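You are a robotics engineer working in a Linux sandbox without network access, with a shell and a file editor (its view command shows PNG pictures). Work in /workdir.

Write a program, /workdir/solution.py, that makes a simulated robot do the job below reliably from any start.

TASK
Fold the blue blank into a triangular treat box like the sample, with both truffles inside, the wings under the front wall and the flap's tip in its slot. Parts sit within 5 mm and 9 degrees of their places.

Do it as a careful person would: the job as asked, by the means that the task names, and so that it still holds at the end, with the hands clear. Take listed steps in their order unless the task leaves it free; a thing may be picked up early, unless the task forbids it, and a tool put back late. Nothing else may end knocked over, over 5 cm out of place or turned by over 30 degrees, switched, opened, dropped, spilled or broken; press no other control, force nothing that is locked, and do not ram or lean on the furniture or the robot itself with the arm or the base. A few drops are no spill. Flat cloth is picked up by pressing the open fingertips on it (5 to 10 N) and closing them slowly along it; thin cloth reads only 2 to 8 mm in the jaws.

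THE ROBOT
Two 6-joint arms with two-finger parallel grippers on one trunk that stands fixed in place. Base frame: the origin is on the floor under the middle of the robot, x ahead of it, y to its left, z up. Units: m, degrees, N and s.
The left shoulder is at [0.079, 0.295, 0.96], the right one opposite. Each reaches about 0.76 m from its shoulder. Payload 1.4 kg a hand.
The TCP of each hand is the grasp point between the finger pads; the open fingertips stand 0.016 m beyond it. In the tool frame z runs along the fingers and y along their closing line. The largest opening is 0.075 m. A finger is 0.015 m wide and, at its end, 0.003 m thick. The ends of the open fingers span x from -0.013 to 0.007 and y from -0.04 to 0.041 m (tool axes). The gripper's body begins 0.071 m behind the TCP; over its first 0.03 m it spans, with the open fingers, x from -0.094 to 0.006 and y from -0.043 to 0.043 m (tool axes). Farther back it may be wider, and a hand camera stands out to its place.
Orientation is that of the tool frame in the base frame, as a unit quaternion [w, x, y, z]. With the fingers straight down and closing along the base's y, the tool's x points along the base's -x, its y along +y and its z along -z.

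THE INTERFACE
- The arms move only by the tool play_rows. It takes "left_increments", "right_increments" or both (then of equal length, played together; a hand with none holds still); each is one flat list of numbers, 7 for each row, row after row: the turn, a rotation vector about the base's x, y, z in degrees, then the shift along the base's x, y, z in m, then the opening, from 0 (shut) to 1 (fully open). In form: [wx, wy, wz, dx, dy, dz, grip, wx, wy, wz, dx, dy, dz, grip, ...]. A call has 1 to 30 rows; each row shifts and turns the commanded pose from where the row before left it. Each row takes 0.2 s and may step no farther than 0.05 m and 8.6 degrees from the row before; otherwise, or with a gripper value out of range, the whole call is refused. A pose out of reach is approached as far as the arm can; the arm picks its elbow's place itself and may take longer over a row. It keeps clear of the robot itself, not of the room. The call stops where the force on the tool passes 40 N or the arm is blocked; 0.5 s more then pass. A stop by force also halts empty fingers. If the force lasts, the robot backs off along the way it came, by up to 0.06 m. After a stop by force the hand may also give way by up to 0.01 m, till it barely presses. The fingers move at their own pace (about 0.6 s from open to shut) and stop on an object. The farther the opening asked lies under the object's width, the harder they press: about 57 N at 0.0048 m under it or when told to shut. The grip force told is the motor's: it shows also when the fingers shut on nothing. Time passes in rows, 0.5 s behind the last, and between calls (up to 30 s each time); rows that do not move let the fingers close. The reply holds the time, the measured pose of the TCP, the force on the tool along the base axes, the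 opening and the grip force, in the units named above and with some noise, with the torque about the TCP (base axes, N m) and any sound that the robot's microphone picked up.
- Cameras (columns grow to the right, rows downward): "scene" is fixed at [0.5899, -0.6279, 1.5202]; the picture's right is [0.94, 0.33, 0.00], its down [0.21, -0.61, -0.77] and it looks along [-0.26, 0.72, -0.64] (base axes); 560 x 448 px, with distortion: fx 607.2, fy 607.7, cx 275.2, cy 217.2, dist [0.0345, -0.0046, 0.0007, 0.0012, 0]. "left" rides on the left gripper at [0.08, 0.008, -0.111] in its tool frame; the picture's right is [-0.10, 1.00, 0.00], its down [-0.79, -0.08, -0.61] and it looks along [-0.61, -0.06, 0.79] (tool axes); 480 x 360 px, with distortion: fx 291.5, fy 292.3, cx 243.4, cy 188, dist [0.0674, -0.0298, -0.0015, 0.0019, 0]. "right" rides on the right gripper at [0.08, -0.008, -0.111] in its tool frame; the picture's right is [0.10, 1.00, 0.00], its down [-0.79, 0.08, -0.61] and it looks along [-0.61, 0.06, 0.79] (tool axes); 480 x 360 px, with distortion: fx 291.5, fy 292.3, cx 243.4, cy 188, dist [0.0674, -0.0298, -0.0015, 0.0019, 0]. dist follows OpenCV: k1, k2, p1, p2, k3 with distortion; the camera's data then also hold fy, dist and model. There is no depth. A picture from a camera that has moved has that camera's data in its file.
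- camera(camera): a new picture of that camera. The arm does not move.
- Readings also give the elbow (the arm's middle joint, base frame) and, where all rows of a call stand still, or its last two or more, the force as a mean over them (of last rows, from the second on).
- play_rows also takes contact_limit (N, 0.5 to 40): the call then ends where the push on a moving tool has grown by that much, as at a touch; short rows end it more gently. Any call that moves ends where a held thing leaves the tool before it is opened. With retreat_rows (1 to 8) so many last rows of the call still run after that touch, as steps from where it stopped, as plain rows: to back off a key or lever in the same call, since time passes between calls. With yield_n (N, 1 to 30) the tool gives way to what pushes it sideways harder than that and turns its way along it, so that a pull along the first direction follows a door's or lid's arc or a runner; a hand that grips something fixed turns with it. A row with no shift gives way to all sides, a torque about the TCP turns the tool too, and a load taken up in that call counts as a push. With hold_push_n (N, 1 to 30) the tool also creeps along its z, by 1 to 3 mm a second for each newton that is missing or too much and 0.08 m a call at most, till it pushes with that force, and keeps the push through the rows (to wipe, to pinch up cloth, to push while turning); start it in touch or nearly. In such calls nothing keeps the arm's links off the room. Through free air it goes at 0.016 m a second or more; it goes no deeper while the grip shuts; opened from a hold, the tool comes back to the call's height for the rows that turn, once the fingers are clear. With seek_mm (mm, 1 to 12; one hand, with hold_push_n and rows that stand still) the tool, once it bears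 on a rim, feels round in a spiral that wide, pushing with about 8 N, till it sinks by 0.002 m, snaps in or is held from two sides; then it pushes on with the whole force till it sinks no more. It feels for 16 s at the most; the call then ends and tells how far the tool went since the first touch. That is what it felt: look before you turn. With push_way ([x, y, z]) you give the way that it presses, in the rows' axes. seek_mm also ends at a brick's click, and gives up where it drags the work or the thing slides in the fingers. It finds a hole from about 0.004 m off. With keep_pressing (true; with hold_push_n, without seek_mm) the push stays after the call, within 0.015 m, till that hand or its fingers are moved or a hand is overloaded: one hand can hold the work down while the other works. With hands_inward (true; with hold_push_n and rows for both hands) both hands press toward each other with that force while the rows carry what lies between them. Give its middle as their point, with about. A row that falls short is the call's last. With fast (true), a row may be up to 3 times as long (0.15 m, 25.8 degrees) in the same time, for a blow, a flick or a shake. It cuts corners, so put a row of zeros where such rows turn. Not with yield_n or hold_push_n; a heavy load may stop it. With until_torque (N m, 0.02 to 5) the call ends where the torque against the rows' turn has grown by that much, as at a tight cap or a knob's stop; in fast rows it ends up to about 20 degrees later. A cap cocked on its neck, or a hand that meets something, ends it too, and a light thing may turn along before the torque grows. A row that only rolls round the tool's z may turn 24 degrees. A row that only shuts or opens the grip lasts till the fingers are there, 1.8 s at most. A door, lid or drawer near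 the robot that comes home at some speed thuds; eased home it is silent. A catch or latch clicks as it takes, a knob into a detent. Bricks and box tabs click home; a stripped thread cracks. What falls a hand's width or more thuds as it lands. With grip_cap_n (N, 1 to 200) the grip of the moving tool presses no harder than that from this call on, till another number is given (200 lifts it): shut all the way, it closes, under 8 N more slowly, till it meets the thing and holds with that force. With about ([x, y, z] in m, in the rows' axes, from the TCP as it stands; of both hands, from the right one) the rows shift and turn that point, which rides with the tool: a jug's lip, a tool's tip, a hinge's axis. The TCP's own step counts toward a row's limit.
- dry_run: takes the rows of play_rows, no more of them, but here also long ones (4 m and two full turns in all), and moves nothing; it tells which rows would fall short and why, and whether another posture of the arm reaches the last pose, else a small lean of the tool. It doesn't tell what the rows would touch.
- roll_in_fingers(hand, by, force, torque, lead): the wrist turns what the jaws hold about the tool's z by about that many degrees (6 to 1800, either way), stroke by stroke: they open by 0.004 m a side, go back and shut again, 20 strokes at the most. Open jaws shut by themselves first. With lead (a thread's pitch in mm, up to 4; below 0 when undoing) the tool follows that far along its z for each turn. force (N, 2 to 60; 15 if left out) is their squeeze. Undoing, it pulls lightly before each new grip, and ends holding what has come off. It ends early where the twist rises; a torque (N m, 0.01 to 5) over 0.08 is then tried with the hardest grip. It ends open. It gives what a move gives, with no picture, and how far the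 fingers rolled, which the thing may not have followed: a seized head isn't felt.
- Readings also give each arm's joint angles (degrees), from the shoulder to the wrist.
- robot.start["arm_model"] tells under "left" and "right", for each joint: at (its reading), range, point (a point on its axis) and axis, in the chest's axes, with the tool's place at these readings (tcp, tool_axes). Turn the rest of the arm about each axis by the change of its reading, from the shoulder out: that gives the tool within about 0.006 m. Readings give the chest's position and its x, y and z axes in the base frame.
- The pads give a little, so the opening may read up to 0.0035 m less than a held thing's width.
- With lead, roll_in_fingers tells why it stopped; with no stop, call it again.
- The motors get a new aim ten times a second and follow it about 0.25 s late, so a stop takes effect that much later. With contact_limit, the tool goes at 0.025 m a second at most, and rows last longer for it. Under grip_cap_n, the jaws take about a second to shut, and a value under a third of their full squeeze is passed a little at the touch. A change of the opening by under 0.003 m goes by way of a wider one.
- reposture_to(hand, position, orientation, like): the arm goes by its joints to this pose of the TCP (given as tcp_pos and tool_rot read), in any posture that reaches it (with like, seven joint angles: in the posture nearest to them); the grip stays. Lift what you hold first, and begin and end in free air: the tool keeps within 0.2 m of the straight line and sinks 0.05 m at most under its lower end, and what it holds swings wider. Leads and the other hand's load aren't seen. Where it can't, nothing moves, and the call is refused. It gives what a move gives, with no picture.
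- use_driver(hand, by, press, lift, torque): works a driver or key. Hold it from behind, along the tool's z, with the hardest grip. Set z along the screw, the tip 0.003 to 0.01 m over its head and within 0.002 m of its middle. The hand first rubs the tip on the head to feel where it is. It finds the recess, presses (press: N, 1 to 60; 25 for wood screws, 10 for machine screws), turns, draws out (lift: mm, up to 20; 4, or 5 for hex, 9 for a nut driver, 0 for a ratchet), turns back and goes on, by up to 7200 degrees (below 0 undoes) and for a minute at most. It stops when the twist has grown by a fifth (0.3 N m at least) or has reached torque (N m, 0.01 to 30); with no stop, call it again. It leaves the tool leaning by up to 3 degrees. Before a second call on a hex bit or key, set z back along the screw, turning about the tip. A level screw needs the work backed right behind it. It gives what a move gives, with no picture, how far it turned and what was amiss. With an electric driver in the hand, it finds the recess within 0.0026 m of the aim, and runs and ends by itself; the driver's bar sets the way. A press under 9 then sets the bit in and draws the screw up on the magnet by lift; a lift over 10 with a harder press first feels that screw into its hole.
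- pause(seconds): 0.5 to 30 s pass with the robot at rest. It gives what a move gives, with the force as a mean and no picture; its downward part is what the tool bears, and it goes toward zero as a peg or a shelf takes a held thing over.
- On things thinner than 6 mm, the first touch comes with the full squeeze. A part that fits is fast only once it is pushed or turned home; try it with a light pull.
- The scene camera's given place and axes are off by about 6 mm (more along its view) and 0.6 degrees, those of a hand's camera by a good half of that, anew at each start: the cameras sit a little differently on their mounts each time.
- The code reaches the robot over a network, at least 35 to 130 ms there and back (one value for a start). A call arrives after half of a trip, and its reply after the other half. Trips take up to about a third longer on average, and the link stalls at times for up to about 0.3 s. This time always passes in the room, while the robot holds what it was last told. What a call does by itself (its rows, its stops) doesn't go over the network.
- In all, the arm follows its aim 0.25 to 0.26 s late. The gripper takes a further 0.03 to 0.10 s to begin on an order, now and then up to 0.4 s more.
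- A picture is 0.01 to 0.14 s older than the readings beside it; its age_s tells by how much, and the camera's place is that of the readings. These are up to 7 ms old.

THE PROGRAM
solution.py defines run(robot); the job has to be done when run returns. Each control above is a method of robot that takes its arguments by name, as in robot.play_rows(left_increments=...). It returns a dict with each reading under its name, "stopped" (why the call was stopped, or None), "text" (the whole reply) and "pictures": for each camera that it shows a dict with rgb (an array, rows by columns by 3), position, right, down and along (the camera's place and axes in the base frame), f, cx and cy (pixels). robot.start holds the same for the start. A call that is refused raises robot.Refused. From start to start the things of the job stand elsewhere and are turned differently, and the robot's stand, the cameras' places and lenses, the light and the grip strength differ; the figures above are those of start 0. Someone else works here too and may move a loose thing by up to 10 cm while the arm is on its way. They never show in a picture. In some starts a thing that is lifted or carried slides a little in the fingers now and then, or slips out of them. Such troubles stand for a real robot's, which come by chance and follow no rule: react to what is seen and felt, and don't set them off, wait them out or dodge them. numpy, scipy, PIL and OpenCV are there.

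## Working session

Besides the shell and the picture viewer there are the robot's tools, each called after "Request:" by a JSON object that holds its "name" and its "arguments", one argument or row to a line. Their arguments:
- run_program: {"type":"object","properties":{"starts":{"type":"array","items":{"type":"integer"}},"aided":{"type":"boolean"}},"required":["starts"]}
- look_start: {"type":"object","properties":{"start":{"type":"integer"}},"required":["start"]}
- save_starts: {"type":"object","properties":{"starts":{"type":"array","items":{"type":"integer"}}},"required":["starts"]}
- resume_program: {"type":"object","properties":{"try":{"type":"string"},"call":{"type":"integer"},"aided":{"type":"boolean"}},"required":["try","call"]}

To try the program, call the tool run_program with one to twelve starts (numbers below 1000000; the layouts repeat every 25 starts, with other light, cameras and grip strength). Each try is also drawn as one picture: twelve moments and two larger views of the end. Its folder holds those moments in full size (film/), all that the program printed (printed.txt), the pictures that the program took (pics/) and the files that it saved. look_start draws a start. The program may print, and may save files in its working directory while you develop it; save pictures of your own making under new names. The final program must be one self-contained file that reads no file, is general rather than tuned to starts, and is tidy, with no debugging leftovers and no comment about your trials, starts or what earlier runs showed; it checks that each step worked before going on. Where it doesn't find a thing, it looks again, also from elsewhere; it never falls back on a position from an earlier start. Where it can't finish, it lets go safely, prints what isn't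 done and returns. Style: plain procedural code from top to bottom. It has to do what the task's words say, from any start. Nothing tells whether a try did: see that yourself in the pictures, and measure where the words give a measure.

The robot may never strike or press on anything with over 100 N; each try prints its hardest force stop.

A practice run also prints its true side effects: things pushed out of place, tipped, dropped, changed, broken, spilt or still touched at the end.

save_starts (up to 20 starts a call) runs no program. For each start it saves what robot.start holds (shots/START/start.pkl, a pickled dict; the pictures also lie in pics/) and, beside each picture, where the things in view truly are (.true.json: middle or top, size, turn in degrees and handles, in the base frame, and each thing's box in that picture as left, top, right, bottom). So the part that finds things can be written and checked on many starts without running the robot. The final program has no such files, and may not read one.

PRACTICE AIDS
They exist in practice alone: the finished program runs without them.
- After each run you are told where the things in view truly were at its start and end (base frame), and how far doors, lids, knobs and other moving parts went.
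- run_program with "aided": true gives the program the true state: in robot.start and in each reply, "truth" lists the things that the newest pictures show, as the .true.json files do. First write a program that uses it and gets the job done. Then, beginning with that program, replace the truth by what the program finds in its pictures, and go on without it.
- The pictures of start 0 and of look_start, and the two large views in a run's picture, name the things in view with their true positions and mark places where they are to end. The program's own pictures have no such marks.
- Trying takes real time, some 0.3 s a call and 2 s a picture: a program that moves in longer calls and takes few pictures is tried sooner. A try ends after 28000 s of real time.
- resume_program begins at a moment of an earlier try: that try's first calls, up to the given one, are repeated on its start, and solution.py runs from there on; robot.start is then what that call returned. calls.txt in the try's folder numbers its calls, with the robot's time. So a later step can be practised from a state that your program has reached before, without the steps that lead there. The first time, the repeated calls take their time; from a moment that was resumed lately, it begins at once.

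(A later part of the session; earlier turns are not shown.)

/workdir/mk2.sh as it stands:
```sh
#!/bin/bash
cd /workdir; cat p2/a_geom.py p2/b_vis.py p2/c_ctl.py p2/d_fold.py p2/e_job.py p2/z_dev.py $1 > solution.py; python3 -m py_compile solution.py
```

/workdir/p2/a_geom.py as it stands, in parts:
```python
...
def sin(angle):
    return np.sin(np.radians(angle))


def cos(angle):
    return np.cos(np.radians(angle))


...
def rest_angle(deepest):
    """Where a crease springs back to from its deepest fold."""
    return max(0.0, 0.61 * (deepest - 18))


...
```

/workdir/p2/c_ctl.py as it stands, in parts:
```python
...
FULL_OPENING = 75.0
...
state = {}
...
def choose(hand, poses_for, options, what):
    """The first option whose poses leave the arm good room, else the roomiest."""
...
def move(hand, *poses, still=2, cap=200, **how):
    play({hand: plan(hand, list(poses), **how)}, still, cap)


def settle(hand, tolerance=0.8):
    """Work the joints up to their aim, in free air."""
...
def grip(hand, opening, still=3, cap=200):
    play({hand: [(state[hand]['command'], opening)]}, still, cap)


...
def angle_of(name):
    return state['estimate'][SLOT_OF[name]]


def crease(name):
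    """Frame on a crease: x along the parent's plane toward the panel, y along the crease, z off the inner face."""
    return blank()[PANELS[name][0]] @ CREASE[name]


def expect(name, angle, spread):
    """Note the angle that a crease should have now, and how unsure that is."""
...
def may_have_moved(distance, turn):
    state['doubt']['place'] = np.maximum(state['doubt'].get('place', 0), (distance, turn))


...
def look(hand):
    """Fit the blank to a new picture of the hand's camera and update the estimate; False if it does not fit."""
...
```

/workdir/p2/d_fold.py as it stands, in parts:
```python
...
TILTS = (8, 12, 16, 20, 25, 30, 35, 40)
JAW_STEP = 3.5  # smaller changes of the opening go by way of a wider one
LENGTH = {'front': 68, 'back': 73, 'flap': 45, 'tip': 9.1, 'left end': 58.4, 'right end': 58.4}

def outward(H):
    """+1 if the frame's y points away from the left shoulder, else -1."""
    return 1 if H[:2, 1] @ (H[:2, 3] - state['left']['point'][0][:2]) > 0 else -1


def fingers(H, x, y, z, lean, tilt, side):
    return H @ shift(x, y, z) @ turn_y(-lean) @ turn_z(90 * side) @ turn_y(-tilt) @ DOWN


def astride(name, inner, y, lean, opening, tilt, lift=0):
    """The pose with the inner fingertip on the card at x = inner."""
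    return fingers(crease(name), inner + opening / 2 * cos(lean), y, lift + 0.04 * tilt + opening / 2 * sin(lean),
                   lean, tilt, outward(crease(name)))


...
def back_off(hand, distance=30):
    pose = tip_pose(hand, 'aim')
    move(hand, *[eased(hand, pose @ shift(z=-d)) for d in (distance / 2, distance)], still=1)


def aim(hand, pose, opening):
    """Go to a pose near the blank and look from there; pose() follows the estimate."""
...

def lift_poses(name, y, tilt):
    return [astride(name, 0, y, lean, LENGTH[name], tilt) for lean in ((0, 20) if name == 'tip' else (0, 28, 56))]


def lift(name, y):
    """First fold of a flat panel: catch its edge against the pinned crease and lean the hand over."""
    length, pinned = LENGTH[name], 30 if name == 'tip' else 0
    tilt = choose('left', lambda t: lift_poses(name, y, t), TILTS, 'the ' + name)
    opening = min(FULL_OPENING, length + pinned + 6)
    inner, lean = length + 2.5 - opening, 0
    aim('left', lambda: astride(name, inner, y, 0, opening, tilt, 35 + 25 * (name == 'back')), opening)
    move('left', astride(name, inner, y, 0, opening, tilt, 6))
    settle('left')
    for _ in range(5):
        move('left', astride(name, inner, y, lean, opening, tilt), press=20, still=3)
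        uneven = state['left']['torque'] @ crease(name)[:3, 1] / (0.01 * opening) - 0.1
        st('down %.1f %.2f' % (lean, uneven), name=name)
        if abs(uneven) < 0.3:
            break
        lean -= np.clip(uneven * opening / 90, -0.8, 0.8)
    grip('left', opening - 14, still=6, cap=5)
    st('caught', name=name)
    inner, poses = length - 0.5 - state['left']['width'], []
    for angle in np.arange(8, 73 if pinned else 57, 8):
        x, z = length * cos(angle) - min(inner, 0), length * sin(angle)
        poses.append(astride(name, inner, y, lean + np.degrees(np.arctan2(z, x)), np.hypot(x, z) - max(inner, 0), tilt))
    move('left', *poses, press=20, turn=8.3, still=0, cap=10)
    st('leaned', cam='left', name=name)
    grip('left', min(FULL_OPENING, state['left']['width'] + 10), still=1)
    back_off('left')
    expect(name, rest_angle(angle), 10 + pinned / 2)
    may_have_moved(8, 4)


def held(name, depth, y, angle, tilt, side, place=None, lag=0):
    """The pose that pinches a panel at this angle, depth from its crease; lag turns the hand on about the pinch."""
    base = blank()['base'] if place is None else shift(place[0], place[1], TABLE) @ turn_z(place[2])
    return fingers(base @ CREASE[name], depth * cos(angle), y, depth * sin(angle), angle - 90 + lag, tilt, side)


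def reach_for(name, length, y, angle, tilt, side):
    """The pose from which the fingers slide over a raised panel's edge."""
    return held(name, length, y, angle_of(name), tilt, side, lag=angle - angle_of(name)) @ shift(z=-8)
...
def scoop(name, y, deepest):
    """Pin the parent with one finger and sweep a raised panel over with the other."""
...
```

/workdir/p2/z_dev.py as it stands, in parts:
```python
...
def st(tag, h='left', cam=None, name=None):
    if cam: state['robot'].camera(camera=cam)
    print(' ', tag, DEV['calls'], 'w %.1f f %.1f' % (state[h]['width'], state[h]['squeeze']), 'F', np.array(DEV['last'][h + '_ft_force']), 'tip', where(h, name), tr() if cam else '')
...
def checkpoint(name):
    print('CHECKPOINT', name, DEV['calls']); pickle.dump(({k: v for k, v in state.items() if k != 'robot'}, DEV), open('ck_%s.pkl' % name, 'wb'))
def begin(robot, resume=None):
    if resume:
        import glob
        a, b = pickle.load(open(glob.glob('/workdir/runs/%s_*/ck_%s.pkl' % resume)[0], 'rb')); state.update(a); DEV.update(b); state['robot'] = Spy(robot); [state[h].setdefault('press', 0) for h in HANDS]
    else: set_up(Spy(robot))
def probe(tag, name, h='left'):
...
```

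View /workdir/a.png

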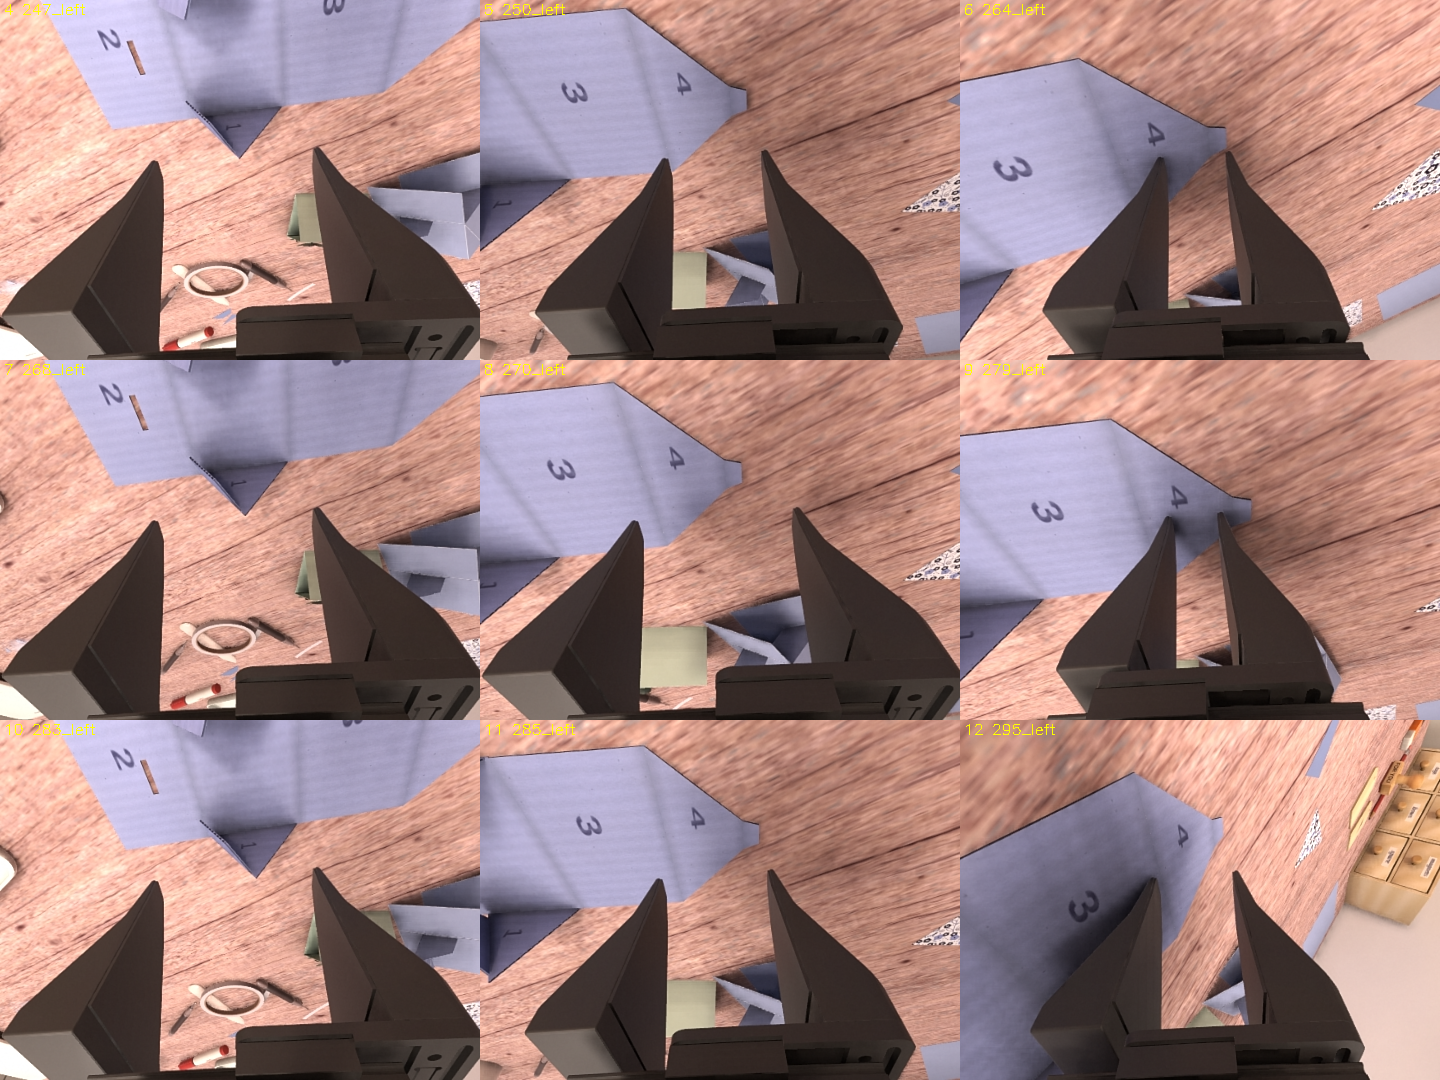

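```bash
cd /workdir
python - <<'E'
s=open('p2/d_fold.py').read()
a=s.index("def lift(name"); b=s.index("def held(")
s=s[:a]+'''def lift(name, y):
    """First fold of a flat panel: catch its edge against the pinned crease and lean the hand over."""
    length, pinned = LENGTH[name], 14 if name == 'tip' else 0
    tilt = choose('left', lambda t: lift_poses(name, y, t), TILTS, 'the ' + name)
    opening = min(FULL_OPENING, length + pinned + 6)
    inner, lean = length + 2.5 - opening, -1 if pinned else 0
    aim('left', lambda: astride(name, inner, y, 0, opening, tilt, 35 + 25 * (name == 'back')), opening)
    move('left', astride(name, inner, y, lean, opening, tilt, 6))
    settle('left')
    for _ in range(5):
        move('left', astride(name, inner, y, lean, opening, tilt), press=20, still=3)
        uneven = state['left']['torque'] @ crease(name)[:3, 1] / (0.01 * opening) - 0.1
        st('down %.1f %.2f' % (lean, uneven), name=name)
        if abs(uneven) < 0.3 or name in ('tip', 'flap'):
            break
        lean -= np.clip(uneven * opening / 90, -0.8, 0.8)
    grip('left', opening - 14, still=6, cap=5)
    st('caught', name=name)
    inner, poses = length - 0.5 - state['left']['width'], []
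    for angle in np.arange(8, 73 if pinned else 57, 8):
        x, z = length * cos(angle) - min(inner, 0), length * sin(angle)
        poses.append(astride(name, inner, y, lean + np.degrees(np.arctan2(z, x)), np.hypot(x, z) - max(inner, 0), tilt))
    move('left', *poses, opening=0 if pinned else None, press=20, turn=8.3, still=0, cap=10)
    st('leaned', cam='left', name=name)
    grip('left', min(FULL_OPENING, state['left']['width'] + 10), still=1)
    back_off('left')
    expect(name, rest_angle(angle), 10 + pinned)
    may_have_moved(8, 4)


def inspect(name):
    """Look along a crease from near by; gives its angle."""
    aim('left', lambda: fingers(crease(name), 0, 20 * outward(crease(name)), 35 + LENGTH[name] * sin(min(90, angle_of(name))), 0, 12,
                                outward(crease(name))), FULL_OPENING)
    return angle_of(name)


'''+s[b:]
open('p2/d_fold.py','w').write(s)
E
cat > e15.py <<'E'
def run(robot):
    begin(robot, ('041', 'c3'))
    lift('tip', 0); inspect('tip')
    checkpoint('tip1')
    if angle_of('tip') < 15: return
    scoop('tip', 0, 178); inspect('tip')
    checkpoint('tip2')
    if angle_of('tip') < 80: return
    lift('flap', 0); inspect('flap')
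    checkpoint('flap1')
E
./mk2.sh e15.py
```

```text
(no output)
```

Request:
{"name": "resume_program", "arguments": {
  "try": "runs/041_start3",
  "call": 207,
  "aided": true
}}

```text
start 3: the program ran to its end; ended at 372 s after 14 calls; force stops 0; side effects: none; picture: runs/042_start3/film.png
truly, at the start (base frame, m): blue box blank middle [0.49, 0.089, 0.751], turned 5.0 degrees; gold truffle middle [0.424, -0.15, 0.764], turned -84.0 degrees; gold truffle middle [0.43, -0.208, 0.764], turned -84.0 degrees; ruler middle [0.42, -0.58, 0.751], turned -10.0 degrees; finished sample box middle [0.481, 0.365, 0.782], turned -120.0 degrees; blue box blank tip middle [0.476, 0.244, 0.751], turned to 0.0 degrees (shut 90.0, open 0.0); kitchen scale tare button middle [0.604, -0.615, 0.769], slid to -0.0 (shut 0.0, open 0.002); blue box blank flap middle [0.479, 0.213, 0.751], turned to 0.0 degrees (shut 120.0, open 0.0); long blue card offcut middle [0.611, 0.371, 0.75], its own corners [[0.585, 0.423, 0.75], [0.61, 0.332, 0.75], [0.636, 0.356, 0.75], [0.636, 0.356, 0.75]], 100% lying open; blue box blank back middle [0.484, 0.16, 0.751], turned to 0.0 degrees (shut 120.0, open 0.0); kitchen scale middle [0.69, -0.56, 0.759], turned -90.0 degrees; blue box blank left end middle [0.421, 0.083, 0.751], turned to 0.0 degrees (shut 90.0, open 0.0); truffle dish middle [0.427, -0.179, 0.754], turned -84.0 degrees
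truly, at the end (base frame, m): blue box blank middle [0.491, 0.086, 0.751], turned -22.0 degrees; gold truffle middle [0.424, -0.15, 0.764], turned -84.0 degrees; gold truffle middle [0.43, -0.208, 0.764], turned -84.0 degrees; blue box blank tip middle [0.55, 0.23, 0.751], turned to 0.7 degrees (shut 90.0, open 0.0); blue box blank flap middle [0.538, 0.201, 0.751], turned to 0.0 degrees (shut 120.0, open 0.0); blue box blank back middle [0.518, 0.152, 0.751], turned to 0.1 degrees (shut 120.0, open 0.0); back base flap of the blue box middle [0.699, 0.194, 0.754], turned to -0.1 degrees (shut 90.0, open 0.0); taped front base flap of the blue box middle [0.699, 0.161, 0.77], turned to 0.1 degrees (shut 90.0, open 0.0); blue box blank right end middle [0.537, 0.068, 0.77], turned to 91.6 degrees (shut 90.0, open 0.0); left base tab of the blue box middle [0.725, 0.2, 0.767], turned to 90.2 degrees (shut 90.0, open 0.0); base of the mint box middle [0.673, 0.093, 0.774], turned to -0.0 degrees (shut 0.0, open 19.0); blue box blank left end middle [0.445, 0.105, 0.77], turned to 89.2 degrees (shut 90.0, open 0.0); blue box blank right wing middle [0.52, 0.052, 0.779], turned to 69.0 degrees (shut 90.0, open 0.0); long blue card offcut middle [0.611, 0.371, 0.75], its own corners [[0.585, 0.423, 0.75], [0.61, 0.332, 0.75], [0.636, 0.356, 0.75], [0.636, 0.356, 0.75]], 100% lying open; right base tab of the blue box middle [0.725, 0.154, 0.774], turned to 90.0 degrees (shut 90.0, open 0.0); finished sample box middle [0.481, 0.365, 0.782], turned -120.0 degrees
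truly, parts that move: blue box blank tip turns from 90 (shut) to 0 (open) degrees: 0 at the start, 0 to 3.7 on the way, 0.7 at the end; kitchen scale tare button slides from 0 (shut) to 2 (open) mm: -0 at the start, -0 to -0 on the way, -0 at the end; blue box blank flap turns from 120 (shut) to 0 (open) degrees: 0 at the start, 0 to 0.1 on the way, 0 at the end; blue box blank back turns from 120 (shut) to 0 (open) degrees: 0 at the start, 0 to 0.7 on the way, 0.1 at the end; blue box blank left end turns from 90 (shut) to 0 (open) degrees: 0 at the start, 0 to 89.2 on the way, 89.2 at the end; blue box blank right wing turns from 90 (shut) to 0 (open) degrees: 69 at the start, 69 to 69 on the way, 69 at the end; blue box blank right end turns from 90 (shut) to 0 (open) degrees: 91.7 at the start, 91.6 to 91.7 on the way, 91.6 at the end; blue box blank left wing turns from 90 (shut) to 0 (open) degrees: 73.2 at the start, 73.1 to 73.2 on the way, 73.1 at the end
Ll 209 True 93/95  j [ 2.8 -0.  -0.4] [489  94 -23] T 490 85 -23 Rend=92 Lend=89 Rwing=69 Lwing=73 ERR Rwing+5 Lwing+7
  down -1.0 0.68 214 w 28.8 f 0.1 F [ 0.8  1.1 22.4] tip [-3.2  2.9 -4.2] 
  caught 215 w 27.0 f 6.5 F [ 2.9 -1.  22.9] tip [-3.9  3.4 -4.2] 
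  leaned 217 w 0.0 f 26.2 F [ 4.2 -3.  15.9] tip [-17.2   2.5  -2.5] T 491 86 -22 Rend=92 Lend=89 Rwing=69 Lwing=73
Ll 221 True 80/80  j [ 2.2 -3.8 -0.3] [490  96 -22] T 491 86 -22 Rend=92 Lend=89 Rwing=69 Lwing=73 ERR tip+10 Rwing+5 Lwing+7
CHECKPOINT tip1 221
```

```bash
cd /workdir && grep -h "down\|caught\|leaned" runs/03[4-9]*/printed.txt | cut -c1-120 | head -40
python - <<'E'
s=open('p2/d_fold.py').read()
a=s.index("def lift_poses"); b=s.index("def inspect(")
s=s[:a]+'''def lift_poses(name, y, tilt):
    return [astride(name, 0, y, lean, LENGTH[name], tilt) for lean in ((0, 30) if name == 'tip' else (0, 28, 56))]


def lift(name, y):
    """First fold of a flat panel: catch its edge against the pinned crease and lean the hand over."""
    length = LENGTH[name]
    tilt = choose('left', lambda t: lift_poses(name, y, t), TILTS, 'the ' + name)
    opening = min(FULL_OPENING, length + 6)
    inner, lean = length + 2.5 - opening, 0
    aim('left', lambda: astride(name, inner, y, 0, opening, tilt, 35 + 25 * (name == 'back')), opening)
    move('left', astride(name, inner, y, lean, opening, tilt, 6))
    settle('left')
    for _ in range(5):
        move('left', astride(name, inner, y, lean, opening, tilt), press=20, still=3)
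        uneven = state['left']['torque'] @ crease(name)[:3, 1] / (0.01 * opening) - 0.1
        st('down %.1f %.2f' % (lean, uneven), name=name)
        if abs(uneven) < 0.3 or name == 'flap':
            break
        lean -= np.clip(uneven * opening / 90, -0.8, 0.8)
    grip('left', opening - 14, still=6, cap=5)
    st('caught', name=name)
    inner, poses = length - 0.5 - state['left']['width'], []
    for angle in np.arange(8, 57, 8):
        x, z = length * cos(angle) - min(inner, 0), length * sin(angle)
        poses.append(astride(name, inner, y, lean + np.degrees(np.arctan2(z, x)), np.hypot(x, z) - max(inner, 0), tilt))
    move('left', *poses, press=20, turn=8.3, still=0, cap=10)
    st('leaned', cam='left', name=name)
    grip('left', min(FULL_OPENING, state['left']['width'] + 10), still=1)
    back_off('left')
    expect(name, rest_angle(angle), 10)
    may_have_moved(8, 4)


def lift_tip():
    """Pin the flap, shut the jaws gently and lean over slowly: the outer finger slides to the tip's edge and takes it along."""
    length, pinned, opening = LENGTH['tip'], 17, 29.5
    tilt = choose('left', lambda t: lift_poses('tip', 0, t), TILTS, 'the tip')
    aim('left', lambda: astride('tip', -pinned, 0, 0, opening, tilt, 35), opening)
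    move('left', astride('tip', -pinned, 0, -2.4, opening, tilt, 6))
    settle('left')
    move('left', astride('tip', -pinned, 0, -2.4, opening, tilt), press=20, still=3)
    st('down', name='tip')
    poses = [astride('tip', -pinned, 0, lean, pinned + length, tilt) for lean in np.arange(-2.4, 2.1, 0.4)]
    for angle in np.arange(14, 99, 14):
        x, z = pinned + length * cos(angle), length * sin(angle)
        poses.append(astride('tip', -pinned, 0, np.degrees(np.arctan2(z, x)), np.hypot(x, z), tilt))
    move('left', *poses, opening=0, press=20, turn=8.3, still=2, cap=5)
    st('leaned', cam='left', name='tip')
    grip('left', state['left']['width'] + 4, still=1)
    back_off('left')
    expect('tip', 50, 30)
    may_have_moved(8, 4)


'''+s[b:]
open('p2/d_fold.py','w').write(s)
E
sed -i "s/lift('tip', 0)/lift_tip()/" e15.py; ./mk2.sh e15.py
```

```text
  down 0.0 -0.12 20 w 75.0 f 0.0 F [-0.5  0.2 21.8] tip [ 31.7 -21.2  -2.1] 
  caught 21 w 68.5 f 6.2 F [-0.5  0.5 23.5] tip [ 33.3 -20.8  -2.3] 
  leaned 23 w 63.8 f 10.3 F [ 0.3 -0.6 22.6] tip [ 16.1 -20.4  24. ] TRUE [441. 105.] -7 t0 front=55
  down 0.0 -0.18 18 w 75.0 f 0.0 F [ 1.9 -0.9 22.5] tip [ 33.  -20.9  -2.3] 
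  caught 19 w 66.6 f 6.7 F [ 2.  -2.  21.8] tip [ 33.7 -20.8  -2.7] 
  leaned 21 w 64.0 f 9.7 F [ 0.2 -0.7 23.7] tip [ 16.  -20.8  23.1] TRUE [442. 104.] -8 t0 front=56
  down 0.0 0.90 86 w 64.5 f 0.1 F [ 2.   1.7 22.4] tip [27.7  0.9 -2.4] 
  down -0.7 0.14 87 w 64.5 f 0.1 F [-1.3  1.2 16. ] tip [28.4  0.8 -1.6] 
  caught 88 w 58.6 f 2.8 F [-3.7  1.  14.4] tip [28.9  0.8 -1.6] 
  leaned 90 w 52.3 f 14.4 F [-1.5  5.2 21.6] tip [14.1 -0.5 20.4] TRUE [441. 100.] -116 t0 front=25 Lend=56
  down 0.0 0.28 102 w 63.8 f 0.1 F [ 0.7 -2.2 21.9] tip [28.3 -1.  -3.1] 
  caught 103 w 61.5 f 4.3 F [-1.1  0.5 22.8] tip [28.  -0.8 -2.9] 
  leaned 105 w 53.8 f 10.4 F [-4.2 -3.5 20.1] tip [15.3  0.  19.2] TRUE [440.  99.] -116 t0 front=25 Rend=54 Lend=24
  down 0.0 -0.19 24 w 63.8 f 0.0 F [-1.7  1.1 22.5] tip [26.6 -3.5 -3.3] 
  caught 25 w 58.8 f 7.2 F [-0.8 -0.6 22.2] tip [27.  -3.8 -3.6] 
  leaned 27 w 53.6 f 9.6 F [-6.1 -0.9 21.3] tip [14.  -3.  17.4] TRUE [495.  68.] 53 t0 Lend=55
  down 0.0 0.68 37 w 64.0 f 0.0 F [-4.1  2.1 21.6] tip [30.2 -0.3 -3.6] 
  down -0.5 0.21 38 w 64.0 f 0.1 F [-5.4  2.2 20. ] tip [30.1 -0.1 -3.7] 
  caught 39 w 59.0 f 7.8 F [ 1.5  0.1 21.1] tip [29.6 -0.2 -3.5] 
  leaned 41 w 53.2 f 13.6 F [-0.4  2.4 21.3] tip [14.2 -1.4 18.8] TRUE [497.  72.] 53 t0 Rend=55 Lend=22
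  down 0.0 0.19 24 w 63.8 f 0.1 F [-1.1 -1.  22.2] tip [26.8 -2.1 -3.7] 
  caught 25 w 58.4 f 4.6 F [-0.7 -0.2 22.4] tip [26.8 -2.1 -3.7] 
  leaned 27 w 53.6 f 9.8 F [-6.4 -0.5 21.6] tip [13.8 -1.5 17.3] T 495 68 52 Lend=55
  down 0.0 0.81 39 w 63.8 f 0.0 F [ 5.6 -0.6 21.3] tip [27.3  3.6 -3.4] 
  down -0.6 0.16 40 w 64.0 f 0.0 F [ 2.5 -0.2 21.6] tip [29.2  4.7 -3.3] 
  caught 41 w 60.2 f 3.4 F [ 0.3 -0.2 20.3] tip [29.5  4.6 -3.3] 
  leaned 43 w 54.2 f 1.9 F [ 1.4  0.4 21.1] tip [13.1  2.9 18.8] T 497 73 52 Rend=55 Lend=22
```

Request:
{"name": "resume_program", "arguments": {
  "try": "runs/041_start3",
  "call": 207,
  "aided": true
}}

```text
start 3: the program ran to its end; ended at 369 s after 14 calls; force stops 0; side effects: none; picture: runs/043_start3/film.png
truly, at the start (base frame, m): blue box blank middle [0.49, 0.089, 0.751], turned 5.0 degrees; gold truffle middle [0.424, -0.15, 0.764], turned -84.0 degrees; gold truffle middle [0.43, -0.208, 0.764], turned -84.0 degrees; ruler middle [0.42, -0.58, 0.751], turned -10.0 degrees; finished sample box middle [0.481, 0.365, 0.782], turned -120.0 degrees; blue box blank tip middle [0.476, 0.244, 0.751], turned to 0.0 degrees (shut 90.0, open 0.0); kitchen scale tare button middle [0.604, -0.615, 0.769], slid to -0.0 (shut 0.0, open 0.002); blue box blank flap middle [0.479, 0.213, 0.751], turned to 0.0 degrees (shut 120.0, open 0.0); long blue card offcut middle [0.611, 0.371, 0.75], its own corners [[0.585, 0.423, 0.75], [0.61, 0.332, 0.75], [0.636, 0.356, 0.75], [0.636, 0.356, 0.75]], 100% lying open; blue box blank back middle [0.484, 0.16, 0.751], turned to 0.0 degrees (shut 120.0, open 0.0); kitchen scale middle [0.69, -0.56, 0.759], turned -90.0 degrees; blue box blank left end middle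 [0.421, 0.083, 0.751], turned to 0.0 degrees (shut 90.0, open 0.0); truffle dish middle [0.427, -0.179, 0.754], turned -84.0 degrees
truly, at the end (base frame, m): blue box blank middle [0.49, 0.086, 0.751], turned -22.0 degrees; gold truffle middle [0.424, -0.15, 0.764], turned -84.0 degrees; gold truffle middle [0.43, -0.208, 0.764], turned -84.0 degrees; blue box blank tip middle [0.549, 0.23, 0.751], turned to 1.0 degrees (shut 90.0, open 0.0); blue box blank flap middle [0.537, 0.201, 0.751], turned to 0.0 degrees (shut 120.0, open 0.0); blue box blank back middle [0.517, 0.152, 0.751], turned to -0.0 degrees (shut 120.0, open 0.0); back base flap of the blue box middle [0.699, 0.194, 0.754], turned to -0.1 degrees (shut 90.0, open 0.0); taped front base flap of the blue box middle [0.699, 0.161, 0.77], turned to 0.1 degrees (shut 90.0, open 0.0); blue box blank right end middle [0.536, 0.068, 0.77], turned to 91.6 degrees (shut 90.0, open 0.0); left base tab of the blue box middle [0.725, 0.2, 0.767], turned to 90.2 degrees (shut 90.0, open 0.0); base of the mint box middle [0.673, 0.093, 0.774], turned to -0.0 degrees (shut 0.0, open 19.0); long blue card offcut middle [0.611, 0.371, 0.75], its own corners [[0.585, 0.423, 0.75], [0.61, 0.332, 0.75], [0.636, 0.356, 0.75], [0.636, 0.356, 0.75]], 100% lying open; blue box blank left end middle [0.444, 0.105, 0.77], turned to 89.2 degrees (shut 90.0, open 0.0); right base tab of the blue box middle [0.725, 0.154, 0.774], turned to 90.0 degrees (shut 90.0, open 0.0); blue box blank right wing middle [0.519, 0.052, 0.779], turned to 69.0 degrees (shut 90.0, open 0.0); finished sample box middle [0.481, 0.365, 0.782], turned -120.0 degrees
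truly, parts that move: blue box blank tip turns from 90 (shut) to 0 (open) degrees: 0 at the start, 0 to 1 on the way, 1 at the end; kitchen scale tare button slides from 0 (shut) to 2 (open) mm: -0 at the start, -0 to -0 on the way, -0 at the end; blue box blank flap turns from 120 (shut) to 0 (open) degrees: 0 at the start, 0 to 0 on the way, 0 at the end; blue box blank back turns from 120 (shut) to 0 (open) degrees: 0 at the start, 0 to 0.6 on the way, -0 at the end; blue box blank left end turns from 90 (shut) to 0 (open) degrees: 0 at the start, 0 to 89.2 on the way, 89.2 at the end; blue box blank right wing turns from 90 (shut) to 0 (open) degrees: 69 at the start, 69 to 69 on the way, 69 at the end; blue box blank right end turns from 90 (shut) to 0 (open) degrees: 91.7 at the start, 91.6 to 91.7 on the way, 91.6 at the end; blue box blank left wing turns from 90 (shut) to 0 (open) degrees: 73.1 at the start, 73.1 to 73.1 on the way, 73.1 at the end
Ll 209 True 94/95  j [ 3.2 -0.1 -0.4] [489  94 -23] T 490 85 -23 Rend=92 Lend=89 Rwing=69 Lwing=73 ERR Rwing+5 Lwing+7
  down 215 w 29.8 f 0.1 F [ 3.7 -0.1 21.5] tip [-1.2 -0.2 -4.4] 
  leaned 217 w 0.0 f 27.4 F [ 0.9 -0.2 19.5] tip [-18.4  -0.   -3.5] T 491 86 -23 Rend=92 Lend=89 Rwing=69 Lwing=73
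Ll 221 True 75/77  j [ 2.4 -2.3 -0.2] [489  95 -22] T 490 86 -22 Rend=92 Lend=89 Rwing=69 Lwing=73 ERR tip+9 Rwing+5 Lwing+7
CHECKPOINT tip1 221
```

```bash
cd /workdir && cat > e16.py <<'E'
def run(robot):
    begin(robot, ('041', 'c3'))
    length, pinned, opening = 9.1, 30, 43
    tilt = choose('left', lambda t: lift_poses('tip', 0, t), TILTS, 'the tip'); print(tilt)
    aim('left', lambda: astride('tip', -pinned, 0, 0, opening, tilt, 35), opening)
    for lean in (1, 0, -1, -2, -3, -4, -1.5):
        move('left', astride('tip', -pinned, 0, lean, opening, tilt, 6))
        settle('left')
        if lean in (1, -4): probe('air %.1f' % lean, 'tip')
        move('left', astride('tip', -pinned, 0, lean, opening, tilt), press=20, still=3)
        probe('down %.1f' % lean, 'tip')
    grip('left', opening - 8, still=6, cap=5)
    probe('caught', 'tip')
    grip('left', opening - 8, still=4, cap=10)
    probe('caught', 'tip')
    inner = length - 0.5 - state['left']['width']
    poses = []
    for angle in (35, 75):
        x, z = -inner + length * cos(angle), length * sin(angle)
        poses.append(astride('tip', inner, 0, -1.5 + np.degrees(np.arctan2(z, x)), np.hypot(x, z), tilt))
    move('left', *poses, opening=-inner - 6, press=20, turn=8.4, still=2, cap=8)
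    probe('leaned', 'tip')
E
./mk2.sh e16.py
```

```text
(no output)
```

Request:
{"name": "resume_program", "arguments": {
  "try": "runs/041_start3",
  "call": 207,
  "aided": true
}}

```text
start 3: the program ran to its end; ended at 422 s after 59 calls; force stops 0; side effects: wedge flap is still touched; picture: runs/044_start3/film.png
truly, at the start (base frame, m): blue box blank middle [0.49, 0.089, 0.751], turned 5.0 degrees; gold truffle middle [0.424, -0.15, 0.764], turned -84.0 degrees; gold truffle middle [0.43, -0.208, 0.764], turned -84.0 degrees; ruler middle [0.42, -0.58, 0.751], turned -10.0 degrees; finished sample box middle [0.481, 0.365, 0.782], turned -120.0 degrees; blue box blank tip middle [0.476, 0.244, 0.751], turned to 0.0 degrees (shut 90.0, open 0.0); kitchen scale tare button middle [0.604, -0.615, 0.769], slid to -0.0 (shut 0.0, open 0.002); blue box blank flap middle [0.479, 0.213, 0.751], turned to 0.0 degrees (shut 120.0, open 0.0); long blue card offcut middle [0.611, 0.371, 0.75], its own corners [[0.585, 0.423, 0.75], [0.61, 0.332, 0.75], [0.636, 0.356, 0.75], [0.636, 0.356, 0.75]], 100% lying open; blue box blank back middle [0.484, 0.16, 0.751], turned to 0.0 degrees (shut 120.0, open 0.0); kitchen scale middle [0.69, -0.56, 0.759], turned -90.0 degrees; blue box blank left end middle [0.421, 0.083, 0.751], turned to 0.0 degrees (shut 90.0, open 0.0); truffle dish middle [0.427, -0.179, 0.754], turned -84.0 degrees
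truly, at the end (base frame, m): blue box blank middle [0.491, 0.085, 0.751], turned -22.0 degrees; gold truffle middle [0.424, -0.15, 0.764], turned -84.0 degrees; gold truffle middle [0.43, -0.208, 0.764], turned -84.0 degrees; blue box blank flap middle [0.537, 0.2, 0.751], turned to 0.2 degrees (shut 120.0, open 0.0); blue box blank tip middle [0.549, 0.229, 0.751], turned to 0.1 degrees (shut 90.0, open 0.0); blue box blank back middle [0.517, 0.151, 0.751], turned to -0.1 degrees (shut 120.0, open 0.0); blue box blank right end middle [0.537, 0.067, 0.77], turned to 91.6 degrees (shut 90.0, open 0.0); blue box blank right wing middle [0.52, 0.051, 0.779], turned to 68.9 degrees (shut 90.0, open 0.0); back base flap of the blue box middle [0.699, 0.194, 0.754], turned to -0.1 degrees (shut 90.0, open 0.0); taped front base flap of the blue box middle [0.699, 0.161, 0.77], turned to 0.1 degrees (shut 90.0, open 0.0); finished sample box middle [0.481, 0.365, 0.782], turned -120.0 degrees; base of the mint box middle [0.673, 0.093, 0.774], turned to -0.0 degrees (shut 0.0, open 19.0); long blue card offcut middle [0.611, 0.371, 0.75], its own corners [[0.585, 0.423, 0.75], [0.61, 0.332, 0.75], [0.636, 0.356, 0.75], [0.636, 0.356, 0.75]], 100% lying open; blue box blank front middle [0.465, 0.021, 0.751], turned to 0.9 degrees (shut 120.0, open 0.0); front of the mint box middle [0.696, 0.071, 0.78], turned to -0.0 degrees (shut 0.0, open 19.0); floral paper triangle middle [0.708, 0.341, 0.75], its own corners [[0.671, 0.355, 0.75], [0.709, 0.301, 0.75], [0.709, 0.301, 0.75], [0.745, 0.367, 0.75]], 100% lying open
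truly, parts that move: blue box blank tip turns from 90 (shut) to 0 (open) degrees: 0 at the start, 0 to 1.8 on the way, 0.1 at the end; kitchen scale tare button slides from 0 (shut) to 2 (open) mm: -0 at the start, -0 to -0 on the way, -0 at the end; blue box blank flap turns from 120 (shut) to 0 (open) degrees: 0 at the start, 0 to 0.2 on the way, 0.2 at the end; blue box blank back turns from 120 (shut) to 0 (open) degrees: 0 at the start, -0.1 to 0.6 on the way, -0.1 at the end; blue box blank left end turns from 90 (shut) to 0 (open) degrees: 0 at the start, 0 to 89.2 on the way, 89.2 at the end; blue box blank right wing turns from 90 (shut) to 0 (open) degrees: 69 at the start, 68.9 to 69 on the way, 68.9 at the end; blue box blank right end turns from 90 (shut) to 0 (open) degrees: 91.7 at the start, 91.6 to 91.7 on the way, 91.6 at the end; blue box blank left wing turns from 90 (shut) to 0 (open) degrees: 73.1 at the start, 73.1 to 73.1 on the way, 73.1 at the end
8
Ll 209 True 98/99  j [ 3.1 -0.6 -0.5] [489  94 -23] T 490 85 -23 Rend=92 Lend=89 Rwing=69 Lwing=73 ERR Rwing+5 Lwing+7
  air 1.0 215 True w 43.0 f 0.0 F [ 1.1 -5.3 -3.1] Ty -0.02 | read A 13.4 3.4 B -29.6 2.9 lean 0.8 | cam A 12.9 3.2 B -30.1 2.6 lean 0.9 dq [ 0.1  0.1 -0.   0.4  0.2 -0.1] ang -0
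  down 1.0 217 True w 42.8 f 0.0 F [ 0.1 -2.5 21.3] Ty 0.34 | read A 12.7 -2.3 B -30.1 -3.2 lean 1.3 | cam A 12.7 1.5 B -30.0 0.2 lean 1.7 dq [-0.  -0.3 -0.1 -0.  -0.2  0. ] ang 0
  down 0.0 224 True w 42.8 f 0.1 F [ 0.3 -3.  22.5] Ty 0.38 | read A 14.2 -3.8 B -28.6 -3.8 lean 0.0 | cam A 12.2 -0.1 B -30.6 -0.4 lean 0.3 dq [ 0.  -0.2 -0.1 -0.3 -0.7 -0.4] ang 0
  down -1.0 231 True w 43.0 f 0.0 F [ 0.3 -2.7 21.6] Ty 0.31 | read A 12.9 -4.9 B -30.1 -3.9 lean -1.3 | cam A 10.8 -1.2 B -32.2 -0.5 lean -0.9 dq [ 0.  -0.2 -0.1 -0.5 -0.8 -0.5] ang 0
  down -2.0 238 True w 43.0 f 0.0 F [-1.3 -2.4 19.6] Ty -0.19 | read A 14.0 -4.5 B -29.0 -3.2 lean -1.8 | cam A 12.2 -0.7 B -30.8 0.4 lean -1.4 dq [ 0.  -0.2 -0.1  0.  -0.6 -0.5] ang 0
  down -3.0 245 True w 42.8 f 0.1 F [ 0.2 -3.2 22.7] Ty -0.41 | read A 13.7 -5.2 B -29.0 -3.6 lean -2.1 | cam A 11.4 -2.4 B -31.4 -0.9 lean -2.1 dq [ 0.1 -0.2 -0.1 -0.6 -0.9 -0.4] ang 0
  air -4.0 251 True w 43.0 f 0.1 F [  2.8 -11.   -1.3] Ty 0.03 | read A 12.3 0.4 B -30.6 3.4 lean -4.0 | cam A 11.7 0.1 B -31.2 2.7 lean -3.6 dq [ 0.1  0.1  0.   0.1  0.2 -0.4] ang 0
  down -4.0 253 True w 42.8 f 0.0 F [-1.7 -2.2 21.6] Ty -0.52 | read A 13.3 -5.0 B -29.4 -2.8 lean -2.9 | cam A 10.8 -2.7 B -31.9 -0.4 lean -3.0 dq [ 0.1 -0.2 -0.  -0.4 -0.8 -0.4] ang 0
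  down -1.5 260 True w 43.0 f 0.0 F [ 0.7 -2.6 21. ] Ty 0.36 | read A 14.1 -4.6 B -28.9 -3.6 lean -1.3 | cam A 12.3 -2.4 B -30.7 -1.3 lean -1.4 dq [ 0.  -0.2 -0.  -0.4 -0.8 -0.3] ang 0
  caught 262 True w 40.8 f 3.4 F [ 0.3 -0.6 21.2] Ty 0.20 | read A 12.6 -4.7 B -28.2 -3.6 lean -1.6 | cam A 10.6 -1.5 B -30.2 -0.6 lean -1.2 dq [ 0.1 -0.2 -0.1 -0.4 -0.7 -0.4] ang 0
  caught 264 True w 38.8 f 10.8 F [ 0.2 -1.9 20.2] Ty 0.22 | read A 10.1 -4.4 B -28.7 -3.4 lean -1.6 | cam A 8.2 -1.4 B -30.6 -0.5 lean -1.3 dq [ 0.  -0.2 -0.1 -0.3 -0.7 -0.3] ang 2
  leaned 266 True w 25.8 f 0.0 F [ 1.  -5.8 16.7] Ty 0.16 | read A -5.8 3.5 B -31.0 -2.1 lean 12.7 | cam A -5.8 6.7 B -30.9 0.6 lean 13.6 dq [ 0.1 -0.2 -0.1 -0.4  0.2 -0.4] ang 0
```

```bash
cd /workdir
python - <<'E'
s=open('p2/d_fold.py').read()
a=s.index("def lift_poses"); b=s.index("def inspect(")
s=s[:a]+'''def length_of(name):
    """How far a panel's edge lies from its crease; the flap's includes the tip."""
    return LENGTH[name] + (name == 'flap') * LENGTH['tip'] * max(0, cos(angle_of('tip')))


def lift_poses(name, y, tilt):
    return [astride(name, 0, y, lean, length_of(name), tilt) for lean in (0, 28, 56)]


def lift(name, y):
    """First fold of a flat panel: catch its edge against the pinned crease and lean the hand over."""
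    length = length_of(name)
    tilt = choose('left', lambda t: lift_poses(name, y, t), TILTS, 'the ' + name)
    opening = min(FULL_OPENING, length + 6)
    inner, lean = length + 2.5 - opening, -0.5
    aim('left', lambda: astride(name, inner, y, 0, opening, tilt, 35 + 25 * (name == 'back')), opening)
    move('left', astride(name, inner, y, lean, opening, tilt, 6))
    settle('left')
    for _ in range(7):
        move('left', astride(name, inner, y, lean, opening, tilt), press=20, still=3)
        uneven = state['left']['torque'] @ crease(name)[:3, 1] / (0.01 * opening) - 0.1
        st('down %.1f %.2f' % (lean, uneven), name=name)
        if abs(uneven) < 0.3:
            break
        lean -= np.clip(uneven * 0.75, -0.8, 0.8)
    grip('left', opening - 14, still=6, cap=5)
    st('caught', cam='left', name=name)
    inner, poses = length - 0.5 - state['left']['width'], []
    for angle in np.arange(8, 57, 8):
        x, z = length * cos(angle) - min(inner, 0), length * sin(angle)
        poses.append(astride(name, inner, y, lean + np.degrees(np.arctan2(z, x)), np.hypot(x, z) - max(inner, 0), tilt))
    move('left', *poses, press=20, turn=8.3, still=0, cap=10)
    st('leaned', cam='left', name=name)
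    grip('left', min(FULL_OPENING, state['left']['width'] + 10), still=1)
    back_off('left')
    expect(name, rest_angle(angle), 10)
    may_have_moved(8, 4)


def buckle_tip():
    """Pin the back beside the raised flap and squeeze flap and tip lengthwise until the tip's crease gives way."""
    pinned, first, length = 6, angle_of('flap'), length_of('flap')

    def pose(angle, reach, tilt, lift=0):
        x, z = pinned + reach * cos(angle), reach * sin(angle)
        lean = np.degrees(np.arctan2(z, x) - np.arcsin(8 / np.hypot(x, z)))
        opening = x * cos(lean) + z * sin(lean)
        return astride('flap', -pinned, 0, lean, opening, tilt, lift), opening
    tilt = choose('left', lambda t: [pose(a, length, t)[0] for a in (first, first + 25)], TILTS, 'the flap')
    aim('left', lambda: pose(first, length + 8, tilt, 35)[0], FULL_OPENING)
    first = angle_of('flap')
    above, opening = pose(first, length + 8, tilt, 6)
    move('left', above, opening=opening, step=12)
    settle('left')
    move('left', pose(first, length + 4, tilt)[0], press=20, still=1)
    grip('left', 35, still=5, cap=3)
    st('touch', cam='left', name='flap')
    move('left', *[pose(first + a, length, tilt)[0] for a in (8, 16, 24)], press=20, still=1, cap=5)
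    st('raised', cam='left', name='flap')
    for cap in (10, 16, 24):
        move('left', pose(first + 24, 48, tilt)[0], press=20, still=4, cap=cap)
        st('cap %d' % cap, cam='left', name='flap')
    grip('left', 66, still=2)
    back_off('left')
    expect('tip', 45, 25)
    expect('flap', first, 8)
    may_have_moved(8, 4)


'''+s[b:]
s=s.replace("'flap': 45,","'flap': 44.5,")
open('p2/d_fold.py','w').write(s)
E
cat > e15.py <<'E'
def run(robot):
    begin(robot, ('041', 'c3'))
    lift('flap', 0); expect('tip', 20, 25); inspect('flap')
    checkpoint('flap1')
    if angle_of('flap') < 12: return
    if angle_of('tip') < 30:
        buckle_tip(); inspect('flap')
    checkpoint('tip1')
E
./mk2.sh e15.py
```

```text
(no output)
```

Request:
{"name": "resume_program", "arguments": {
  "try": "runs/041_start3",
  "call": 207,
  "aided": true
}}

```text
start 3: the program crashed; ended at 363 s after 11 calls; force stops 0; side effects: wedge back is still touched; picture: runs/045_start3/film.png
truly, at the start (base frame, m): blue box blank middle [0.49, 0.089, 0.751], turned 5.0 degrees; gold truffle middle [0.424, -0.15, 0.764], turned -84.0 degrees; gold truffle middle [0.43, -0.208, 0.764], turned -84.0 degrees; ruler middle [0.42, -0.58, 0.751], turned -10.0 degrees; finished sample box middle [0.481, 0.365, 0.782], turned -120.0 degrees; blue box blank tip middle [0.476, 0.244, 0.751], turned to 0.0 degrees (shut 90.0, open 0.0); kitchen scale tare button middle [0.604, -0.615, 0.769], slid to -0.0 (shut 0.0, open 0.002); blue box blank flap middle [0.479, 0.213, 0.751], turned to 0.0 degrees (shut 120.0, open 0.0); long blue card offcut middle [0.611, 0.371, 0.75], its own corners [[0.585, 0.423, 0.75], [0.61, 0.332, 0.75], [0.636, 0.356, 0.75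], [0.636, 0.356, 0.75]], 100% lying open; blue box blank back middle [0.484, 0.16, 0.751], turned to 0.0 degrees (shut 120.0, open 0.0); kitchen scale middle [0.69, -0.56, 0.759], turned -90.0 degrees; blue box blank left end middle [0.421, 0.083, 0.751], turned to 0.0 degrees (shut 90.0, open 0.0); truffle dish middle [0.427, -0.179, 0.754], turned -84.0 degrees
truly, at the end (base frame, m): blue box blank middle [0.49, 0.085, 0.751], turned -23.0 degrees; gold truffle middle [0.424, -0.15, 0.764], turned -84.0 degrees; gold truffle middle [0.43, -0.208, 0.764], turned -84.0 degrees; blue box blank flap middle [0.538, 0.2, 0.751], turned to 1.5 degrees (shut 120.0, open 0.0); blue box blank tip middle [0.55, 0.228, 0.753], turned to 20.7 degrees (shut 90.0, open 0.0); blue box blank back middle [0.518, 0.151, 0.751], turned to 0.2 degrees (shut 120.0, open 0.0); blue box blank right end middle [0.536, 0.066, 0.77], turned to 91.7 degrees (shut 90.0, open 0.0); blue box blank right wing middle [0.519, 0.051, 0.78], turned to 69.0 degrees (shut 90.0, open 0.0); back base flap of the blue box middle [0.699, 0.194, 0.754], turned to -0.1 degrees (shut 90.0, open 0.0); taped front base flap of the blue box middle [0.699, 0.161, 0.77], turned to 0.1 degrees (shut 90.0, open 0.0); base of the mint box middle [0.673, 0.093, 0.774], turned to -0.0 degrees (shut 0.0, open 19.0); finished sample box middle [0.481, 0.365, 0.782], turned -120.0 degrees; blue box blank front middle [0.464, 0.021, 0.752], turned to 1.0 degrees (shut 120.0, open 0.0); front of the mint box middle [0.696, 0.071, 0.78], turned to -0.0 degrees (shut 0.0, open 19.0); lid flap of the mint box middle [0.709, 0.066, 0.77], turned to -0.0 degrees (shut 0.0, open 130.0); floral paper triangle middle [0.708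, 0.341, 0.75], its own corners [[0.671, 0.355, 0.75], [0.709, 0.301, 0.75], [0.709, 0.301, 0.75], [0.745, 0.367, 0.75]], 100% lying open
truly, parts that move: blue box blank tip turns from 90 (shut) to 0 (open) degrees: 0 at the start, 0 to 20.7 on the way, 20.7 at the end; kitchen scale tare button slides from 0 (shut) to 2 (open) mm: -0 at the start, -0 to -0 on the way, -0 at the end; blue box blank flap turns from 120 (shut) to 0 (open) degrees: 0 at the start, 0 to 1.5 on the way, 1.5 at the end; blue box blank back turns from 120 (shut) to 0 (open) degrees: 0 at the start, 0 to 0.6 on the way, 0.2 at the end; blue box blank left end turns from 90 (shut) to 0 (open) degrees: 0 at the start, 0 to 89.2 on the way, 89.2 at the end; blue box blank right wing turns from 90 (shut) to 0 (open) degrees: 69 at the start, 69 to 69 on the way, 69 at the end; blue box blank right end turns from 90 (shut) to 0 (open) degrees: 91.7 at the start, 91.7 to 91.7 on the way, 91.7 at the end; blue box blank left wing turns from 90 (shut) to 0 (open) degrees: 73.1 at the start, 73.1 to 73.1 on the way, 73.1 at the end
Ll 209 True 100/102  j [ 2.7  0.7 -0.3] [489  93 -23] T 490 85 -23 Rend=92 Lend=89 Rwing=69 Lwing=73 ERR Rwing+5 Lwing+7
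  down -0.5 0.78 214 w 60.0 f 0.0 F [ 2.9  0.3 22. ] tip [25.5  3.6 -4.1] 
  down -1.1 -0.01 215 w 60.0 f 0.1 F [-4.2  0.7 20.2] tip [26.9  3.4 -4.4] 
  caught 217 w 51.8 f 3.4 F [ 0.1  1.2 20. ] tip [29.1  3.2 -3.8] T 490 85 -23 tip=2 Rend=92 Lend=89 Rwing=69 Lwing=73
Traceback (most recent call last):
  File "solution.py", line 1062, in run
    lift('flap', 0); expect('tip', 20, 25); inspect('flap')
    ~~~~^^^^^^^^^^^
  File "solution.py", line 757, in lift
    move('left', *poses, press=20, turn=8.3, still=0, cap=10)
    ~~~~^^^^^^^^^^^^^^^^^^^^^^^^^^^^^^^^^^^^^^^^^^^^^^^^^^^^^
  File "solution.py", line 456, in move
    play({hand: plan(hand, list(poses), **how)}, still, cap)
    ~~~~^^^^^^^^^^^^^^^^^^^^^^^^^^^^^^^^^^^^^^^^^^^^^^^^^^^^
  File "solution.py", line 423, in play
    raise Trouble('the arm was stopped: ' + reply['stopped'])
<run_path>.Trouble: the arm was stopped: stopped in row 4 (left hand): the held thing left the tool; the commanded pose is now the measured one
```

```bash
cd /workdir
python - <<'E'
s=open('p2/d_fold.py').read()
a=s.index("def length_of"); b=s.index("def inspect(")
s=s[:a]+'''def lift_poses(name, y, tilt):
    return [astride(name, 0, y, lean, LENGTH[name], tilt) for lean in ((0, 12) if name == 'tip' else (0, 28, 56))]


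def lift(name, y):
    """First fold of a flat panel: catch its edge against the pinned crease and lean the hand over."""
    length, pinned = LENGTH[name], 40 * (name == 'tip')
    tilt = choose('left', lambda t: lift_poses(name, y, t), TILTS, 'the ' + name)
    opening = min(FULL_OPENING, length + pinned + 6)
    inner, lean = length + 2.5 - opening, -0.5
    aim('left', lambda: astride(name, inner, y, 0, opening, tilt, 35 + 25 * (name == 'back')), opening)
    move('left', astride(name, inner, y, lean, opening, tilt, 6))
    settle('left')
    for _ in range(7):
        move('left', astride(name, inner, y, lean, opening, tilt), press=20, still=3)
        uneven = state['left']['torque'] @ crease(name)[:3, 1] / (0.01 * opening) - 0.1
        st('down %.1f %.2f' % (lean, uneven), name=name)
        if abs(uneven) < 0.3:
            break
        lean -= np.clip(uneven * 0.75, -0.8, 0.8)
    grip('left', opening - 15, still=6, cap=5)
    st('caught', name=name)
    inner, poses = length - 0.5 - state['left']['width'], []
    for angle in (46, 80) if pinned else np.arange(8, 57, 8):
        x, z = length * cos(angle) - min(inner, 0), length * sin(angle)
        poses.append(astride(name, inner, y, lean + np.degrees(np.arctan2(z, x)), np.hypot(x, z) - max(inner, 0), tilt))
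    try:
        move('left', *poses, press=20, turn=8.4, still=2 if pinned else 0, cap=10)
    except Trouble as e:
        print(e)
    st('leaned', cam='left', name=name)
    grip('left', min(FULL_OPENING, state['left']['width'] + 10), still=1)
    back_off('left')
    expect(name, rest_angle(angle), 10 + pinned / 4)
    may_have_moved(8, 4)


'''+s[b:]
open('p2/d_fold.py','w').write(s)
E
cat > e15.py <<'E'
def run(robot):
    begin(robot, ('041', 'c3'))
    lift('tip', 0); inspect('tip')
    checkpoint('tip1')
    if angle_of('tip') < 12: return
    scoop('tip', 0, 178); inspect('tip')
    checkpoint('tip2')
    if angle_of('tip') < 80: return
    lift('flap', 0); inspect('flap')
    checkpoint('flap1')
E
./mk2.sh e15.py
```

```text
(no output)
```

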